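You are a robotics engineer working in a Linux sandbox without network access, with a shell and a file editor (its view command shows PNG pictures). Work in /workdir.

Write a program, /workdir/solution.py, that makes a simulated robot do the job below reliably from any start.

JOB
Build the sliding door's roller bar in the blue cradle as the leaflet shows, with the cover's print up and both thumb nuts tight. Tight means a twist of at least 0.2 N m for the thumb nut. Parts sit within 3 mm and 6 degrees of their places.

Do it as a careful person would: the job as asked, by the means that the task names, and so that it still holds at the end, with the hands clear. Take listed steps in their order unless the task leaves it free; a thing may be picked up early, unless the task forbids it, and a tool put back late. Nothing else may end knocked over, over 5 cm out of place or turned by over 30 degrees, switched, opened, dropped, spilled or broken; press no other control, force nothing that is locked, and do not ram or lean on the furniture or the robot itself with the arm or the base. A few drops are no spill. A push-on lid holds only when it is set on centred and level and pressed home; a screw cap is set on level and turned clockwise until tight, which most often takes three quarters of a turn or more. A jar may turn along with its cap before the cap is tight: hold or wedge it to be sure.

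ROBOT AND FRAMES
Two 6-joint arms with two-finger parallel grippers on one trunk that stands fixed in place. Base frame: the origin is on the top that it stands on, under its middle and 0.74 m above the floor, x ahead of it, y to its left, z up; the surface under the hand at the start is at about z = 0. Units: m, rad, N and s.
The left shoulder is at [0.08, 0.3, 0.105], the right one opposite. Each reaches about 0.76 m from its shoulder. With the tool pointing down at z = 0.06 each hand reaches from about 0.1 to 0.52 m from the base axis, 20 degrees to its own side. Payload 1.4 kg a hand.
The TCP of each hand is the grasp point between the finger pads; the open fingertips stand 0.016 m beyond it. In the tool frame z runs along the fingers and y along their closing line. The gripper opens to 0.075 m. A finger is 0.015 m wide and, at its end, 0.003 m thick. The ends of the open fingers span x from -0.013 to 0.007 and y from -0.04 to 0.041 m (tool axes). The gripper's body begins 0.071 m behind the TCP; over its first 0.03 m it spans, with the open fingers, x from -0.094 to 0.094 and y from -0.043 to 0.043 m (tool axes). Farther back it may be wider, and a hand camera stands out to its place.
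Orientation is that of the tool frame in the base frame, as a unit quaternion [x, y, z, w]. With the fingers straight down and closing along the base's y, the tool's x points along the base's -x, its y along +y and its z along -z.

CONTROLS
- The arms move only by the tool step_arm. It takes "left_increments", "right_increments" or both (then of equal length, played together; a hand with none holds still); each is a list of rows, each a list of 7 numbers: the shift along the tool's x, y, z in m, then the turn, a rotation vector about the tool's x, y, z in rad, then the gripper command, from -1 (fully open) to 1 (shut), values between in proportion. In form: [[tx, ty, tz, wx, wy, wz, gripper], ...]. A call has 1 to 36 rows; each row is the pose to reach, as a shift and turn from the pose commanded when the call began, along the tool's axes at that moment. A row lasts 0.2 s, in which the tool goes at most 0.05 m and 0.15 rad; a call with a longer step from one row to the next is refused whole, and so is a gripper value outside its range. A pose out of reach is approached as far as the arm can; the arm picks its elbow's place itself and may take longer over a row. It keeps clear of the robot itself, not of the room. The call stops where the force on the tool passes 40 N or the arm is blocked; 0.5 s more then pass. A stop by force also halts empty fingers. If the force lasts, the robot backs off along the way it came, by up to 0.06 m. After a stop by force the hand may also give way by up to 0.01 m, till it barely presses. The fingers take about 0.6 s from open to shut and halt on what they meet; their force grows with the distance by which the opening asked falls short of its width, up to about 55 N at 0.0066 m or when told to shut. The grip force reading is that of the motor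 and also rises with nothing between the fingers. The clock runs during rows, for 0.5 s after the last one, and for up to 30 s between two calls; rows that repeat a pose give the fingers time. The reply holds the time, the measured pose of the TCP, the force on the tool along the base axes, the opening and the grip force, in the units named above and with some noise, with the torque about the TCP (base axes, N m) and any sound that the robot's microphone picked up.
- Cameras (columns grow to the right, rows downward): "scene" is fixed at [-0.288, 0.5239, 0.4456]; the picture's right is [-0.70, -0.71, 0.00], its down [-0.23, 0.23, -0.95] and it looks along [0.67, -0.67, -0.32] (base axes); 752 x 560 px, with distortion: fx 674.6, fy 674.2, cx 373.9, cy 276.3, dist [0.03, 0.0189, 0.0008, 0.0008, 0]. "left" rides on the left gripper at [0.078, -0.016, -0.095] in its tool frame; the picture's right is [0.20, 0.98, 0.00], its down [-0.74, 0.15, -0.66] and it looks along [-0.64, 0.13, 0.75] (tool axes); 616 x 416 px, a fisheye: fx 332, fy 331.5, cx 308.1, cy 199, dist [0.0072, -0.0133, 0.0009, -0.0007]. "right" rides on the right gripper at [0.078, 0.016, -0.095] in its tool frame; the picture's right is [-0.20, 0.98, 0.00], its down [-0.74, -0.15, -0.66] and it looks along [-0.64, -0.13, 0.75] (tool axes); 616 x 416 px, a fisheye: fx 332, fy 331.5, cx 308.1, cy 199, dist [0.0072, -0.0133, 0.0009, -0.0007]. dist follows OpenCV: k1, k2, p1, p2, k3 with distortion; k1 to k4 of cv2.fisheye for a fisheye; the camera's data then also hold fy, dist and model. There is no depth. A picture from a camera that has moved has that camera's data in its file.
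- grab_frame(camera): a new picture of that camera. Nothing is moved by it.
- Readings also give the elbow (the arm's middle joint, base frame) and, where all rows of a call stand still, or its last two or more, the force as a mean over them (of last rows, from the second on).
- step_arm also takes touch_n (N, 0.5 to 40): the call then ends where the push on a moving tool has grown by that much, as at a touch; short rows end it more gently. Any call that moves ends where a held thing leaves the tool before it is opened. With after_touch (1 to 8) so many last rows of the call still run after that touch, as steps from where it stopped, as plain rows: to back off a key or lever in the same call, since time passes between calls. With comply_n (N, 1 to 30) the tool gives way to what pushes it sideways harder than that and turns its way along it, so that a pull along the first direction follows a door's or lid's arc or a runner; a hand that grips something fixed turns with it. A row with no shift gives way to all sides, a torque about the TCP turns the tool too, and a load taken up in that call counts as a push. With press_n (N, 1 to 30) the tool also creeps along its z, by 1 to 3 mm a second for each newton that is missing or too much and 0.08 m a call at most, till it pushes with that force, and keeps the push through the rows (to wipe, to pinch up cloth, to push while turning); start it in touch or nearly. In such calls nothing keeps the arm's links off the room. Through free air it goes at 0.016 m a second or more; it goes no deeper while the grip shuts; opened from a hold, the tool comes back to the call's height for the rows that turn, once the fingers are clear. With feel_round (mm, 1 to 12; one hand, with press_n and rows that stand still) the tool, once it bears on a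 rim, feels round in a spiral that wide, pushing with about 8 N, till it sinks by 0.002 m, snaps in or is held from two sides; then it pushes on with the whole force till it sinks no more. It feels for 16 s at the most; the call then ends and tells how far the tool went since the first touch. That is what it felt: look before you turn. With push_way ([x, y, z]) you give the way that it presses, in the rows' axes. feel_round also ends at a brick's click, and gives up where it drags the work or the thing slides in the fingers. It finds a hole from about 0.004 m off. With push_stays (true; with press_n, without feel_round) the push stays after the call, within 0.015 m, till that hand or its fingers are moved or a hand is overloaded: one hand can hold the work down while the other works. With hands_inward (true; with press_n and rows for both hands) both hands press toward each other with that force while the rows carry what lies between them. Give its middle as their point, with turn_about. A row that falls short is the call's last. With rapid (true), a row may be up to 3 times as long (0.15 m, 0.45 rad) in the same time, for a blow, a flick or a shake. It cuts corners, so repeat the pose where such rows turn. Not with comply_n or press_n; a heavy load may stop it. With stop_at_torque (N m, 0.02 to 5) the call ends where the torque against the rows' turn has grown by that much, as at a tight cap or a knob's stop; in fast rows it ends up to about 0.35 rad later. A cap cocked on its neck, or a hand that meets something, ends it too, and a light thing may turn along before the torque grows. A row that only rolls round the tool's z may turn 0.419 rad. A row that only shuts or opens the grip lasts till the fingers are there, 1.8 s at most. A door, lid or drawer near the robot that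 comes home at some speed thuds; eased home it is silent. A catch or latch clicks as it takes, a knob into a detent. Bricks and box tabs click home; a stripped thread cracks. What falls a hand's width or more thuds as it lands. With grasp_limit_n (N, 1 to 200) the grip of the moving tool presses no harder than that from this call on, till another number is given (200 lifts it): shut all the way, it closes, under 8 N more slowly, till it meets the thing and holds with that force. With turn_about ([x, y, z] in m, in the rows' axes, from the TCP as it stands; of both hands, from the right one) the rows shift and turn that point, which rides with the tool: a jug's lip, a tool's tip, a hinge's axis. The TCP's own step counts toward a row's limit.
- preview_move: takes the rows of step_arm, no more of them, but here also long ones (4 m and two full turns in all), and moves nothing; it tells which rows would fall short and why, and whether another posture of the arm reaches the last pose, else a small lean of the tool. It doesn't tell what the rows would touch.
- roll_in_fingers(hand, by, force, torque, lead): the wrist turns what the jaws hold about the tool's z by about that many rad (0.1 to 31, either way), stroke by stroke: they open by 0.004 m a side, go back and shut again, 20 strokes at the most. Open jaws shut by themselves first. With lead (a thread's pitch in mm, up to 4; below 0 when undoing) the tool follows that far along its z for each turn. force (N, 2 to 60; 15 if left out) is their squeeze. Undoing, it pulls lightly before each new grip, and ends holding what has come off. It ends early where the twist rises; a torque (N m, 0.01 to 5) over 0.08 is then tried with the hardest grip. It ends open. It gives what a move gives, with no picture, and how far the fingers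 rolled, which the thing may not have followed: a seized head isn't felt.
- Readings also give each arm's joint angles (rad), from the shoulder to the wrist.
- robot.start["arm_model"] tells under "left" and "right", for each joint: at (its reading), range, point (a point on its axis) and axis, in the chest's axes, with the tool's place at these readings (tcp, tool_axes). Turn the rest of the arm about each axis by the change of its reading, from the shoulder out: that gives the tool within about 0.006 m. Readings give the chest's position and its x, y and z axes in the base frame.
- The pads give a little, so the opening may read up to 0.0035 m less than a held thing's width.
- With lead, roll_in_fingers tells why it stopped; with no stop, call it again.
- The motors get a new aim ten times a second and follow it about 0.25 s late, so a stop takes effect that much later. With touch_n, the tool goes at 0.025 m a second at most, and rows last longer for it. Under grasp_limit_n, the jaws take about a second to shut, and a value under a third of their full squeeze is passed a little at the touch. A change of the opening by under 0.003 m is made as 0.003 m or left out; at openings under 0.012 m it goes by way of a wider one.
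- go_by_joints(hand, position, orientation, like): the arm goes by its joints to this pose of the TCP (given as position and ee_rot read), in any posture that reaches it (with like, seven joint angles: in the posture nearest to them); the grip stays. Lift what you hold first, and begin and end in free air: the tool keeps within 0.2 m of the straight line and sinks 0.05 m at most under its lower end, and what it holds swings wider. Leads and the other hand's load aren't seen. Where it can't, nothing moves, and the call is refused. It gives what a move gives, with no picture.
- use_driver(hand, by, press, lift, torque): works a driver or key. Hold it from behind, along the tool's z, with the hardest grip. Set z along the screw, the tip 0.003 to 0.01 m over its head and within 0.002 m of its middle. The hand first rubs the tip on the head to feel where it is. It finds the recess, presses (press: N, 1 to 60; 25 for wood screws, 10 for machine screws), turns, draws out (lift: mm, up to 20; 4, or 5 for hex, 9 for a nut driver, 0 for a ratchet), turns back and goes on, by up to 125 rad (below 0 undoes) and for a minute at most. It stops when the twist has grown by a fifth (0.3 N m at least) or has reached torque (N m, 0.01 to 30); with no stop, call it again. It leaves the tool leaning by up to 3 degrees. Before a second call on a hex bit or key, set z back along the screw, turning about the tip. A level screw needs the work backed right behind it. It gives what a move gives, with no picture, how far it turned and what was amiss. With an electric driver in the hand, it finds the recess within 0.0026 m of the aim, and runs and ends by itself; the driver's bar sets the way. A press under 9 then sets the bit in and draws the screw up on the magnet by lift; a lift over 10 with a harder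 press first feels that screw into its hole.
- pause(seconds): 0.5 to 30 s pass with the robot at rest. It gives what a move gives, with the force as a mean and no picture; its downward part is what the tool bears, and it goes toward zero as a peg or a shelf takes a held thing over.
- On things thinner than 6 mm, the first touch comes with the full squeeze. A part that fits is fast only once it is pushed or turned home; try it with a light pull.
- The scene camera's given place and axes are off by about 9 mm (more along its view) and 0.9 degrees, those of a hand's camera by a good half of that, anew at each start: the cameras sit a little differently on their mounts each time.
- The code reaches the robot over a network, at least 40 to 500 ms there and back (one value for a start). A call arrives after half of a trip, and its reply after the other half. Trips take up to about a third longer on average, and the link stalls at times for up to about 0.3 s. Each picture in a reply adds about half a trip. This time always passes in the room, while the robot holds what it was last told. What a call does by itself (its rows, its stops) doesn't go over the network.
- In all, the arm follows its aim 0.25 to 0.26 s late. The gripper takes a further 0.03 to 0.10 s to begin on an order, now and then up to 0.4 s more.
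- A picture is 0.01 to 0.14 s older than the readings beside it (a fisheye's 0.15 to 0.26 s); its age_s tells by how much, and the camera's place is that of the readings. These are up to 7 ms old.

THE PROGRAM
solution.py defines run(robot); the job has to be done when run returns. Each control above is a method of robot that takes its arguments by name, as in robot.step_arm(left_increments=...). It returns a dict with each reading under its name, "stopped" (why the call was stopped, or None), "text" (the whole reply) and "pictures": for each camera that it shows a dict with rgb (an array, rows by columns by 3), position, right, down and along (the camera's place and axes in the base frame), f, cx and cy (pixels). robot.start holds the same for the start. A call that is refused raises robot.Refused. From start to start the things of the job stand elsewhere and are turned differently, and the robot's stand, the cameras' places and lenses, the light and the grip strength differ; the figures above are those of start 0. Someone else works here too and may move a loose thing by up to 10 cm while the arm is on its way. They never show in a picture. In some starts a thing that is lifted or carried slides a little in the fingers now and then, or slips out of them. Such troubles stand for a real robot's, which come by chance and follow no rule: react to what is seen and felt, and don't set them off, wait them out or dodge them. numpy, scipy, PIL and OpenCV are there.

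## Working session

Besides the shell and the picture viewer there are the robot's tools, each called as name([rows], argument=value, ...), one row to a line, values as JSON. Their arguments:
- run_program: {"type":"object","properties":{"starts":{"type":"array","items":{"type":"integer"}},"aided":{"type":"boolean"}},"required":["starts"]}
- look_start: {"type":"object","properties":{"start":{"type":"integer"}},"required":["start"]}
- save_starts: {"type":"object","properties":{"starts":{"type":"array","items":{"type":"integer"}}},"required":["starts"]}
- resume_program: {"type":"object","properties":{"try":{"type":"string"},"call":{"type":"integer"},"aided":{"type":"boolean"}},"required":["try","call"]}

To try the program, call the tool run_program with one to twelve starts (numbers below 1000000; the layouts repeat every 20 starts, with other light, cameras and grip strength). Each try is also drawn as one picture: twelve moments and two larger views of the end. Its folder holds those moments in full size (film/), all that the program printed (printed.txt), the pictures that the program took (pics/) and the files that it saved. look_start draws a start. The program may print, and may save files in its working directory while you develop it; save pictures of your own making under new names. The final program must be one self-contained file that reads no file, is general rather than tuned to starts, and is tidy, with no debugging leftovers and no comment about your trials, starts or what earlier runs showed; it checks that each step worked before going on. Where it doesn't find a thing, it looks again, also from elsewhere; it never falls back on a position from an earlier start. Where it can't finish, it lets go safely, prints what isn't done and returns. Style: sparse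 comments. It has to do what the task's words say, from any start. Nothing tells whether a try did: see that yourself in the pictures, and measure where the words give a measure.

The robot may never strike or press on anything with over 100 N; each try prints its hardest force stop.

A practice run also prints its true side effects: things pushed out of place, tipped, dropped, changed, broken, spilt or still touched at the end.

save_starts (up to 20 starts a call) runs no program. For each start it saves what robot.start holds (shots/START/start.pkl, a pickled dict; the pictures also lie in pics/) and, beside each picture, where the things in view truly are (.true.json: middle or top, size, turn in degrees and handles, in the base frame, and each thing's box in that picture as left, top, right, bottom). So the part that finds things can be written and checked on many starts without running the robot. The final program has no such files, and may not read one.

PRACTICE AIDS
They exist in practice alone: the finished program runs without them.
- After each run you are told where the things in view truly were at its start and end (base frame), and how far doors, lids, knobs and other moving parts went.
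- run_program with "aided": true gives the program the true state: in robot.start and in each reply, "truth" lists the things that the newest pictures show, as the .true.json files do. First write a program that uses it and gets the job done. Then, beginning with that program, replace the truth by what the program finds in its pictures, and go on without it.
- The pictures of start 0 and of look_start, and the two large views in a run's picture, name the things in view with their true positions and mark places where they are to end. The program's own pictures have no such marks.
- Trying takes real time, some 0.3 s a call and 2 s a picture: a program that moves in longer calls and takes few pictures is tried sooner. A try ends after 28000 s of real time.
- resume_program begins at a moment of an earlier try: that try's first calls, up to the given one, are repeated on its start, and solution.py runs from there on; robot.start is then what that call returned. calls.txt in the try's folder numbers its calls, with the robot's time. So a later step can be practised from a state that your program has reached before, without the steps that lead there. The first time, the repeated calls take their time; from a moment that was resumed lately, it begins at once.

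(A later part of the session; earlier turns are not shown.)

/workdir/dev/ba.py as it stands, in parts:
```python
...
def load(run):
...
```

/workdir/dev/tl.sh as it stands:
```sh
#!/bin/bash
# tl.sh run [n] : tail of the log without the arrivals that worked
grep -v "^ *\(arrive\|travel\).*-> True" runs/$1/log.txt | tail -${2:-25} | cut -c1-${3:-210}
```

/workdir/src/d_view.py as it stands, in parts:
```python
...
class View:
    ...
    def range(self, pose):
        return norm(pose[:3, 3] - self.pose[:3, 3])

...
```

run_program(starts=[60,61,63,64,66,67,69,75,77,78], aided=true)

```text
start 60: the program ran to its end; ended at 1534 s after 590 calls; force stops 0; side effects: none; picture: runs/028_start60/film.png
truly, at the start (base frame, m): axle plate middle [0.462, 0.161, 0.025], turned 23.0 degrees; flanged bush middle [0.508, -0.205, 0.008], turned 106.0 degrees; grooved wheel middle [0.365, -0.543, 0.006], turned -167.0 degrees; flanged bush middle [0.191, -0.089, 0.008], turned -120.0 degrees; grooved wheel middle [0.301, -0.465, 0.006], turned 160.0 degrees; flanged bush middle [0.491, -0.152, 0.008], turned -21.0 degrees; grooved wheel middle [0.244, -0.164, 0.006], turned -9.0 degrees; flanged bush middle [0.158, -0.021, 0.008], turned -129.0 degrees; grooved wheel middle [0.14, -0.348, 0.006], turned 32.0 degrees; spacer sleeve middle [0.285, 0.104, 0.008], turned 63.0 degrees; end buffer middle [0.217, 0.191, 0.008], turned 30.0 degrees; spacer sleeve middle [0.266, 0.022, 0.008], turned 147.0 degrees; end buffer middle [0.398, 0.21, 0.008], turned -3.0 degrees; track guide middle [0.243, -0.622, 0.008], turned 15.0 degrees; cover plate middle [0.476, -0.42, 0.016], turned -81.0 degrees; thumb nut middle [0.435, -0.199, 0.007], turned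 170.0 degrees
truly, at the end (base frame, m): axle plate middle [0.33, -0.2, 0.042], turned -90.0 degrees; flanged bush middle [0.32, -0.245, 0.036], turned 105.0 degrees; grooved wheel middle [0.32, -0.245, 0.036], turned -90.0 degrees; flanged bush middle [0.321, -0.095, 0.036], turned -120.0 degrees; grooved wheel middle [0.321, -0.095, 0.036], turned -140.0 degrees; grooved wheel middle [0.321, -0.155, 0.036], turned -8.0 degrees; flanged bush middle [0.32, -0.155, 0.036], turned -174.0 degrees; grooved wheel middle [0.319, -0.305, 0.036], turned 47.0 degrees; spacer sleeve middle [0.341, -0.275, 0.036], turned 32.0 degrees; end buffer middle [0.329, -0.342, 0.036], turned -91.0 degrees; spacer sleeve middle [0.342, -0.125, 0.036], turned 133.0 degrees; end buffer middle [0.331, -0.058, 0.036], turned -90.0 degrees; track guide middle [0.321, -0.201, 0.036], turned -91.0 degrees; cover plate middle [0.33, -0.2, 0.046], turned -91.0 degrees; thumb nut middle [0.341, -0.275, 0.055], turned 126.0 degrees; thumb nut middle [0.343, -0.125, 0.055], turned 147.0 degrees
calls 590 pics 145 sim 1534 cpu 62

start 61: the program ran to its end; ended at 2077 s after 763 calls; force stops 0; side effects: none; picture: runs/028_start61/film.png
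truly, at the start (base frame, m): axle plate middle [0.604, 0.542, 0.033], turned -81.0 degrees; flanged bush middle [0.257, 0.352, 0.008], turned -125.0 degrees; grooved wheel middle [0.344, -0.188, 0.006], turned -52.0 degrees; flanged bush middle [0.532, 0.39, 0.008], turned -13.0 degrees; grooved wheel middle [0.183, 0.288, 0.006], turned 75.0 degrees; flanged bush middle [0.786, 0.188, 0.008], turned 46.0 degrees; grooved wheel middle [0.246, 0.113, 0.006], turned -101.0 degrees; flanged bush middle [0.566, 0.57, 0.008], turned -99.0 degrees; grooved wheel middle [0.104, -0.08, 0.006], turned 139.0 degrees; spacer sleeve middle [0.605, 0.342, 0.008], turned -123.0 degrees; end buffer middle [0.609, 0.529, 0.008], turned -55.0 degrees; spacer sleeve middle [0.459, 0.429, 0.008], turned -153.0 degrees; end buffer middle [0.49, 0.103, 0.008], turned -68.0 degrees; track guide middle [0.424, 0.328, 0.008], turned 50.0 degrees; cover plate middle [0.322, -0.104, 0.016], turned -133.0 degrees; thumb nut middle [0.189, -0.058, 0.007], turned 134.0 degrees
truly, at the end (base frame, m): axle plate middle [0.41, 0.156, 0.042], turned -135.0 degrees; grooved wheel middle [0.329, 0.09, 0.036], turned -22.0 degrees; grooved wheel middle [0.371, 0.132, 0.036], turned 29.0 degrees; grooved wheel middle [0.478, 0.236, 0.036], turned -26.0 degrees; grooved wheel middle [0.436, 0.194, 0.036], turned -146.0 degrees; end buffer middle [0.309, 0.056, 0.036], turned -136.0 degrees; end buffer middle [0.511, 0.255, 0.036], turned 44.0 degrees; track guide middle [0.404, 0.163, 0.036], turned -136.0 degrees; cover plate middle [0.409, 0.155, 0.046], turned -136.0 degrees; thumb nut middle [0.365, 0.094, 0.055], turned 127.0 degrees; thumb nut middle [0.472, 0.2, 0.055], turned -62.0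 degrees; box of wood screws middle [0.269, -0.424, 0.026], turned -126.0 degrees; plate rest middle [0.322, -0.105, 0.007], turned -133.0 degrees; contact glue tube middle [-0.071, -0.764, 0.075], turned -144.0 degrees
calls 763 pics 203 sim 2077 cpu 134

start 63: the program ran to its end; ended at 1567 s after 601 calls; force stops 0; side effects: none; picture: runs/028_start63/film.png
truly, at the start (base frame, m): axle plate middle [0.397, 0.214, 0.029], turned 74.0 degrees; flanged bush middle [0.355, 0.093, 0.008], turned -144.0 degrees; grooved wheel middle [0.318, -0.53, 0.006], turned -26.0 degrees; flanged bush middle [0.245, 0.169, 0.008], turned -80.0 degrees; flanged bush middle [0.5, 0.144, 0.008], turned -68.0 degrees; grooved wheel middle [0.415, -0.556, 0.006], turned -61.0 degrees; flanged bush middle [0.394, -0.186, 0.008], turned 110.0 degrees; grooved wheel middle [0.129, -0.439, 0.006], turned -45.0 degrees; end buffer middle [0.249, -0.183, 0.008], turned -58.0 degrees; spacer sleeve middle [0.178, 0.222, 0.008], turned 156.0 degrees; end buffer middle [0.528, -0.139, 0.008], turned -172.0 degrees; track guide middle [0.094, -0.149, 0.008], turned -154.0 degrees; cover plate middle [0.494, -0.38, 0.016], turned -91.0 degrees; thumb nut middle [0.436, -0.139, 0.007], turned 41.0 degrees; thumb nut middle [0.286, -0.436, 0.007], turned 34.0 degrees; plate rest middle [0.494, -0.38, 0.007], turned -91.0 degrees
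truly, at the end (base frame, m): axle plate middle [0.33, -0.15, 0.042], turned -90.0 degrees; grooved wheel middle [0.321, -0.044, 0.036], turned 63.0 degrees; grooved wheel middle [0.32, -0.104, 0.036], turned -149.0 degrees; grooved wheel middle [0.319, -0.254, 0.036], turned -17.0 degrees; flanged bush middle [0.321, -0.044, 0.036], turned 153.0 degrees; grooved wheel middle [0.32, -0.194, 0.036], turned -16.0 degrees; spacer sleeve middle [0.341, -0.225, 0.036], turned -124.0 degrees; end buffer middle [0.331, -0.008, 0.036], turned 92.0 degrees; spacer sleeve middle [0.342, -0.074, 0.036], turned 126.0 degrees; end buffer middle [0.329, -0.291, 0.036], turned 90.0 degrees; track guide middle [0.321, -0.149, 0.036], turned -91.0 degrees; cover plate middle [0.33, -0.149, 0.046], turned -90.0 degrees; thumb nut middle [0.343, -0.075, 0.055], turned 45.0 degrees; plate rest middle [0.494, -0.38, 0.007], turned -91.0 degrees
calls 601 pics 147 sim 1567 cpu 63

start 64: the program ran to its end; ended at 1657 s after 663 calls; force stops 0; side effects: none; picture: runs/028_start64/film.png
truly, at the start (base frame, m): axle plate middle [0.413, -0.131, 0.029], turned 82.0 degrees; flanged bush middle [0.085, 0.15, 0.008], turned -162.0 degrees; grooved wheel middle [0.407, -0.482, 0.006], turned -34.0 degrees; flanged bush middle [0.07, -0.039, 0.008], turned 16.0 degrees; grooved wheel middle [0.345, -0.357, 0.006], turned -126.0 degrees; flanged bush middle [0.263, -0.221, 0.008], turned 50.0 degrees; grooved wheel middle [0.343, -0.25, 0.006], turned 31.0 degrees; flanged bush middle [0.141, -0.007, 0.008], turned 20.0 degrees; grooved wheel middle [0.594, -0.269, 0.006], turned -7.0 degrees; spacer sleeve middle [0.404, 0.205, 0.008], turned -50.0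 degrees; end buffer middle [0.192, 0.043, 0.008], turned 3.0 degrees; spacer sleeve middle [0.149, 0.17, 0.008], turned 27.0 degrees; end buffer middle [0.154, -0.127, 0.008], turned -147.0 degrees; track guide middle [0.684, -0.41, 0.008], turned 73.0 degrees; cover plate middle [0.643, -0.205, 0.016], turned -45.0 degrees; thumb nut middle [0.685, -0.152, 0.007], turned -50.0 degrees
truly, at the end (base frame, m): axle plate middle [0.41, -0.156, 0.042], turned -45.0 degrees; grooved wheel middle [0.434, -0.195, 0.036], turned 12.0 degrees; grooved wheel middle [0.371, -0.131, 0.036], turned -111.0 degrees; grooved wheel middle [0.329, -0.088, 0.036], turned 46.0 degrees; grooved wheel middle [0.477, -0.237, 0.036], turned 11.0 degrees; spacer sleeve middle [0.472, -0.2, 0.036], turned -137.0 degrees; end buffer middle [0.509, -0.257, 0.036], turned -45.0 degrees; end buffer middle [0.31, -0.054, 0.036], turned 135.0 degrees; track guide middle [0.403, -0.162, 0.036], turned -46.0 degrees; cover plate middle [0.409, -0.156, 0.046], turned -46.0 degrees; thumb nut middle [0.471, -0.201, 0.055], turned -69.0 degrees; thumb nut middle [0.366, -0.094, 0.055], turned 87.0 degrees; plate rest middle [0.361, 0.078, 0.007], turned -45.0 degrees
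calls 663 pics 160 sim 1656 cpu 82

start 66: the program ran to its end; ended at 1575 s after 632 calls; force stops 0; side effects: none; picture: runs/028_start66/film.png
truly, at the start (base frame, m): axle plate middle [0.212, 0.131, 0.031], turned 178.0 degrees; flanged bush middle [0.523, -0.148, 0.008], turned 28.0 degrees; grooved wheel middle [0.202, -0.541, 0.006], turned 135.0 degrees; flanged bush middle [0.613, 0.004, 0.008], turned -64.0 degrees; grooved wheel middle [0.139, -0.401, 0.006], turned 80.0 degrees; flanged bush middle [0.249, -0.022, 0.008], turned 75.0 degrees; grooved wheel middle [0.352, -0.523, 0.006], turned 6.0 degrees; flanged bush middle [0.506, 0.147, 0.008], turned 31.0 degrees; grooved wheel middle [0.18, -0.331, 0.006], turned -157.0 degrees; spacer sleeve middle [0.483, 0.095, 0.008], turned -100.0 degrees; end buffer middle [0.446, -0.229, 0.008], turned -104.0 degrees; spacer sleeve middle [0.254, -0.116, 0.008], turned -38.0 degrees; end buffer middle [0.17, 0.123, 0.008], turned -44.0 degrees; track guide middle [0.236, -0.167, 0.008], turned 172.0 degrees; cover plate middle [0.48, -0.42, 0.016], turned -98.0 degrees; thumb nut middle [0.393, -0.367, 0.007], turned -149.0 degrees
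truly, at the end (base frame, m): axle plate middle [0.33, -0.25, 0.042], turned -90.0 degrees; grooved wheel middle [0.321, -0.205, 0.036], turned -136.0 degrees; grooved wheel middle [0.318, -0.354, 0.036], turned 108.0 degrees; flanged bush middle [0.321, -0.144, 0.036], turned 88.0 degrees; grooved wheel middle [0.32, -0.144, 0.036], turned 94.0 degrees; grooved wheel middle [0.319, -0.294, 0.036], turned -158.0 degrees; spacer sleeve middle [0.341, -0.325, 0.036], turned 169.0 degrees; end buffer middle [0.331, -0.108, 0.036], turned -91.0 degrees; spacer sleeve middle [0.343, -0.175, 0.036], turned -115.0 degrees; end buffer middle [0.329, -0.391, 0.036], turned 90.0 degrees; track guide middle [0.32, -0.249, 0.036], turned -90.0 degrees; cover plate middle [0.33, -0.249, 0.046], turned -90.0 degrees; thumb nut middle [0.341, -0.325, 0.055], turned -6.0 degrees; thumb nut middle [0.343, -0.175, 0.055], turned 39.0 degrees; plate rest middle [0.48, -0.42, 0.007], turned -98.0 degrees
calls 632 pics 155 sim 1575 cpu 71

start 67: the program ran to its end; ended at 1900 s after 658 calls; force stops 0; side effects: none; picture: runs/028_start67/film.png
truly, at the start (base frame, m): axle plate middle [0.28, -0.239, 0.026], turned 133.0 degrees; flanged bush middle [0.205, -0.067, 0.008], turned -8.0 degrees; grooved wheel middle [0.524, -0.497, 0.006], turned 128.0 degrees; flanged bush middle [0.322, -0.144, 0.008], turned 64.0 degrees; grooved wheel middle [0.671, -0.407, 0.006], turned 123.0 degrees; flanged bush middle [0.215, -0.206, 0.008], turned 111.0 degrees; grooved wheel middle [0.493, -0.141, 0.006], turned -168.0 degrees; flanged bush middle [0.17, 0.113, 0.008], turned 2.0 degrees; grooved wheel middle [0.343, -0.449, 0.006], turned -142.0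 degrees; spacer sleeve middle [0.376, 0.188, 0.008], turned -153.0 degrees; end buffer middle [0.277, -0.174, 0.008], turned -65.0 degrees; spacer sleeve middle [0.192, -0.007, 0.008], turned 96.0 degrees; end buffer middle [-0.004, -0.175, 0.008], turned -125.0 degrees; track guide middle [0.502, -0.404, 0.008], turned 78.0 degrees; cover plate middle [0.645, -0.167, 0.016], turned -41.0 degrees; thumb nut middle [0.585, -0.293, 0.007], turned 153.0 degrees
truly, at the end (base frame, m): axle plate middle [0.41, -0.156, 0.042], turned -45.0 degrees; flanged bush middle [0.33, -0.088, 0.036], turned -71.0 degrees; grooved wheel middle [0.435, -0.195, 0.036], turned 170.0 degrees; grooved wheel middle [0.477, -0.237, 0.036], turned 136.0 degrees; flanged bush middle [0.372, -0.131, 0.036], turned 93.0 degrees; grooved wheel middle [0.371, -0.131, 0.036], turned -155.0 degrees; grooved wheel middle [0.33, -0.088, 0.036], turned -100.0 degrees; spacer sleeve middle [0.472, -0.201, 0.036], turned 174.0 degrees; end buffer middle [0.311, -0.054, 0.036], turned -45.0 degrees; end buffer middle [0.51, -0.257, 0.036], turned -43.0 degrees; track guide middle [0.404, -0.162, 0.036], turned -46.0 degrees; cover plate middle [0.41, -0.156, 0.046], turned -45.0 degrees; thumb nut middle [0.472, -0.201, 0.055], turned 146.0 degrees; thumb nut middle [0.366, -0.094, 0.055], turned 133.0 degrees; plate rest middle [0.361, 0.078, 0.007], turned -45.0 degrees
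calls 658 pics 162 sim 1899 cpu 82

start 69: the program ran to its end; ended at 1637 s after 628 calls; force stops 0; side effects: none; picture: runs/028_start69/film.png
truly, at the start (base frame, m): axle plate middle [0.385, 0.456, 0.018], turned -132.0 degrees; flanged bush middle [0.63, 0.561, 0.008], turned 98.0 degrees; flanged bush middle [0.361, 0.343, 0.008], turned 167.0 degrees; grooved wheel middle [0.094, 0.084, 0.006], turned -17.0 degrees; flanged bush middle [0.211, 0.308, 0.008], turned 70.0 degrees; grooved wheel middle [0.305, -0.12, 0.006], turned 49.0 degrees; flanged bush middle [0.635, 0.501, 0.008], turned 174.0 degrees; grooved wheel middle [0.159, 0.059, 0.006], turned -130.0 degrees; spacer sleeve middle [0.519, 0.381, 0.008], turned -99.0 degrees; end buffer middle [0.674, 0.402, 0.008], turned 81.0 degrees; spacer sleeve middle [0.576, 0.165, 0.008], turned -82.0 degrees; end buffer middle [0.428, 0.612, 0.008], turned 100.0 degrees; track guide middle [0.449, 0.188, 0.008], turned -167.0 degrees; cover plate middle [0.29, -0.007, 0.016], turned -135.0 degrees; thumb nut middle [0.147, 0.228, 0.007], turned 167.0 degrees; thumb nut middle [0.201, 0.252, 0.007], turned 60.0 degrees
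truly, at the end (base frame, m): axle plate middle [0.34, 0.226, 0.042], turned -135.0 degrees; grooved wheel middle [0.407, 0.307, 0.036], turned -147.0 degrees; grooved wheel middle [0.365, 0.264, 0.036], turned -3.0 degrees; grooved wheel middle [0.3, 0.201, 0.036], turned 62.0 degrees; grooved wheel middle [0.257, 0.159, 0.036], turned -150.0 degrees; end buffer middle [0.239, 0.127, 0.036], turned 45.0 degrees; end buffer middle [0.441, 0.326, 0.036], turned 44.0 degrees; track guide middle [0.333, 0.233, 0.036], turned -135.0 degrees; cover plate middle [0.339, 0.226, 0.046], turned -135.0 degrees; thumb nut middle [0.295, 0.165, 0.055], turned 174.0 degrees; thumb nut middle [0.401, 0.27, 0.055], turned 52.0 degrees; box of wood screws middle [0.198, -0.354, 0.026], turned -126.0 degrees; plate rest middle [0.29, -0.007, 0.007], turned -135.0 degrees
calls 628 pics 152 sim 1637 cpu 66

start 75: the program ran to its end; ended at 1590 s after 625 calls; force stops 0; side effects: none; picture: runs/028_start75/film.png
truly, at the start (base frame, m): axle plate middle [0.423, 0.52, 0.027], turned -174.0 degrees; flanged bush middle [0.13, 0.376, 0.008], turned 126.0 degrees; grooved wheel middle [0.249, -0.059, 0.006], turned -50.0 degrees; flanged bush middle [-0.014, 0.474, 0.008], turned 72.0 degrees; grooved wheel middle [0.249, -0.228, 0.006], turned -85.0 degrees; flanged bush middle [0.121, 0.532, 0.008], turned -38.0 degrees; grooved wheel middle [0.471, 0.007, 0.006], turned 44.0 degrees; flanged bush middle [0.207, 0.495, 0.008], turned -38.0 degrees; grooved wheel middle [0.16, -0.094, 0.006], turned 92.0 degrees; spacer sleeve middle [0.358, 0.676, 0.008], turned -37.0 degrees; end buffer middle [0.298, 0.666, 0.008], turned -177.0 degrees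; spacer sleeve middle [0.142, 0.602, 0.008], turned -6.0 degrees; track guide middle [0.389, -0.186, 0.008], turned 33.0 degrees; cover plate middle [0.373, 0.045, 0.016], turned -96.0 degrees; thumb nut middle [0.149, 0.041, 0.007], turned -79.0 degrees; thumb nut middle [0.236, -0.177, 0.007], turned 101.0 degrees
truly, at the end (base frame, m): axle plate middle [0.28, 0.2, 0.042], turned -90.0 degrees; flanged bush middle [0.269, 0.095, 0.036], turned 18.0 degrees; grooved wheel middle [0.271, 0.305, 0.036], turned 24.0 degrees; grooved wheel middle [0.269, 0.095, 0.036], turned -42.0 degrees; grooved wheel middle [0.27, 0.154, 0.036], turned 54.0 degrees; grooved wheel middle [0.27, 0.245, 0.036], turned -179.0 degrees; end buffer middle [0.282, 0.341, 0.036], turned -91.0 degrees; end buffer middle [0.279, 0.058, 0.036], turned 89.0 degrees; track guide middle [0.271, 0.2, 0.036], turned -90.0 degrees; cover plate middle [0.279, 0.199, 0.046], turned -90.0 degrees; thumb nut middle [0.293, 0.275, 0.055], turned -12.0 degrees; thumb nut middle [0.292, 0.125, 0.055], turned 88.0 degrees; plate rest middle [0.452, 0.411, 0.007], turned -87.0 degrees; box of wood screws middle [0.59, -0.31, 0.026], turned -81.0 degrees; plate rest middle [0.372, 0.045, 0.007], turned -96.0 degrees
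calls 625 pics 148 sim 1590 cpu 59

start 77: the program ran to its end; ended at 1410 s after 573 calls; force stops 0; side effects: none; picture: runs/028_start77/film.png
truly, at the start (base frame, m): axle plate middle [0.668, 0.528, 0.018], turned -22.0 degrees; flanged bush middle [0.631, 0.329, 0.008], turned -130.0 degrees; grooved wheel middle [0.3, 0.177, 0.006], turned -121.0 degrees; flanged bush middle [0.501, 0.168, 0.008], turned -135.0 degrees; grooved wheel middle [0.035, 0.114, 0.006], turned -8.0 degrees; flanged bush middle [0.362, 0.323, 0.008], turned 56.0 degrees; grooved wheel middle [0.233, 0.127, 0.006], turned 140.0 degrees; flanged bush middle [0.481, 0.408, 0.008], turned -54.0 degrees; grooved wheel middle [0.265, 0.271, 0.006], turned 117.0 degrees; spacer sleeve middle [0.558, 0.382, 0.008], turned 150.0 degrees; end buffer middle [0.523, 0.482, 0.008], turned -135.0 degrees; spacer sleeve middle [0.43, 0.412, 0.008], turned 126.0 degrees; end buffer middle [0.354, 0.452, 0.008], turned -161.0 degrees; track guide middle [0.415, 0.301, 0.008], turned 108.0 degrees; cover plate middle [0.335, -0.036, 0.016], turned -153.0 degrees; thumb nut middle [0.474, 0.1, 0.007], turned 148.0 degrees
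truly, at the end (base frame, m): axle plate middle [0.41, 0.155, 0.042], turned -135.0 degrees; flanged bush middle [0.37, 0.131, 0.036], turned -164.0 degrees; grooved wheel middle [0.478, 0.236, 0.036], turned -107.0 degrees; grooved wheel middle [0.327, 0.089, 0.036], turned 21.0 degrees; grooved wheel middle [0.435, 0.193, 0.036], turned 170.0 degrees; grooved wheel middle [0.37, 0.131, 0.036], turned 57.0 degrees; end buffer middle [0.309, 0.056, 0.036], turned -135.0 degrees; end buffer middle [0.511, 0.255, 0.036], turned -135.0 degrees; track guide middle [0.404, 0.161, 0.036], turned -135.0 degrees; cover plate middle [0.409, 0.155, 0.046], turned -135.0 degrees; thumb nut middle [0.472, 0.199, 0.055], turned 107.0 degrees; thumb nut middle [0.414, -0.19, 0.007], turned 180.0 degrees; box of wood screws middle [0.269, -0.424, 0.026], turned -126.0 degrees; contact glue tube middle [-0.071, -0.764, 0.075], turned -144.0 degrees
Not done: nut, nut
calls 573 pics 148 sim 1410 cpu 67

start 78: the program ran to its end; ended at 1562 s after 620 calls; force stops 0; side effects: none; picture: runs/028_start78/film.png
truly, at the start (base frame, m): axle plate middle [0.198, 0.084, 0.018], turned 91.0 degrees; flanged bush middle [0.389, 0.121, 0.008], turned 108.0 degrees; grooved wheel middle [0.227, -0.543, 0.006], turned -171.0 degrees; flanged bush middle [0.295, 0.089, 0.008], turned -161.0 degrees; grooved wheel middle [0.161, -0.344, 0.006], turned 159.0 degrees; flanged bush middle [0.272, -0.093, 0.008], turned 49.0 degrees; grooved wheel middle [0.25, -0.183, 0.006], turned -93.0 degrees; flanged bush middle [0.279, 0.233, 0.008], turned 24.0 degrees; grooved wheel middle [0.186, -0.116, 0.006], turned 82.0 degrees; spacer sleeve middle [0.434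, 0.257, 0.008], turned -165.0 degrees; end buffer middle [0.129, 0.174, 0.008], turned 148.0 degrees; spacer sleeve middle [0.337, 0.129, 0.008], turned 140.0 degrees; end buffer middle [0.282, 0.139, 0.008], turned -82.0 degrees; track guide middle [0.477, -0.126, 0.008], turned 174.0 degrees; cover plate middle [0.484, -0.38, 0.016], turned -93.0 degrees; thumb nut middle [0.4, -0.237, 0.007], turned 82.0 degrees
truly, at the end (base frame, m): axle plate middle [0.33, -0.15, 0.042], turned -90.0 degrees; grooved wheel middle [0.319, -0.195, 0.036], turned -82.0 degrees; flanged bush middle [0.321, -0.105, 0.036], turned 170.0 degrees; grooved wheel middle [0.319, -0.254, 0.036], turned 158.0 degrees; flanged bush middle [0.321, -0.045, 0.036], turned 45.0 degrees; grooved wheel middle [0.322, -0.045, 0.036], turned -92.0 degrees; grooved wheel middle [0.32, -0.105, 0.036], turned 67.0 degrees; end buffer middle [0.329, -0.292, 0.036], turned 90.0 degrees; spacer sleeve middle [0.343, -0.076, 0.036], turned 128.0 degrees; end buffer middle [0.332, -0.008, 0.036], turned -91.0 degrees; cover plate middle [0.33, -0.15, 0.046], turned -91.0 degrees; thumb nut middle [0.341, -0.225, 0.055], turned 38.0 degrees; plate rest middle [0.484, -0.38, 0.007], turned -93.0 degrees
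calls 620 pics 151 sim 1562 cpu 62
```

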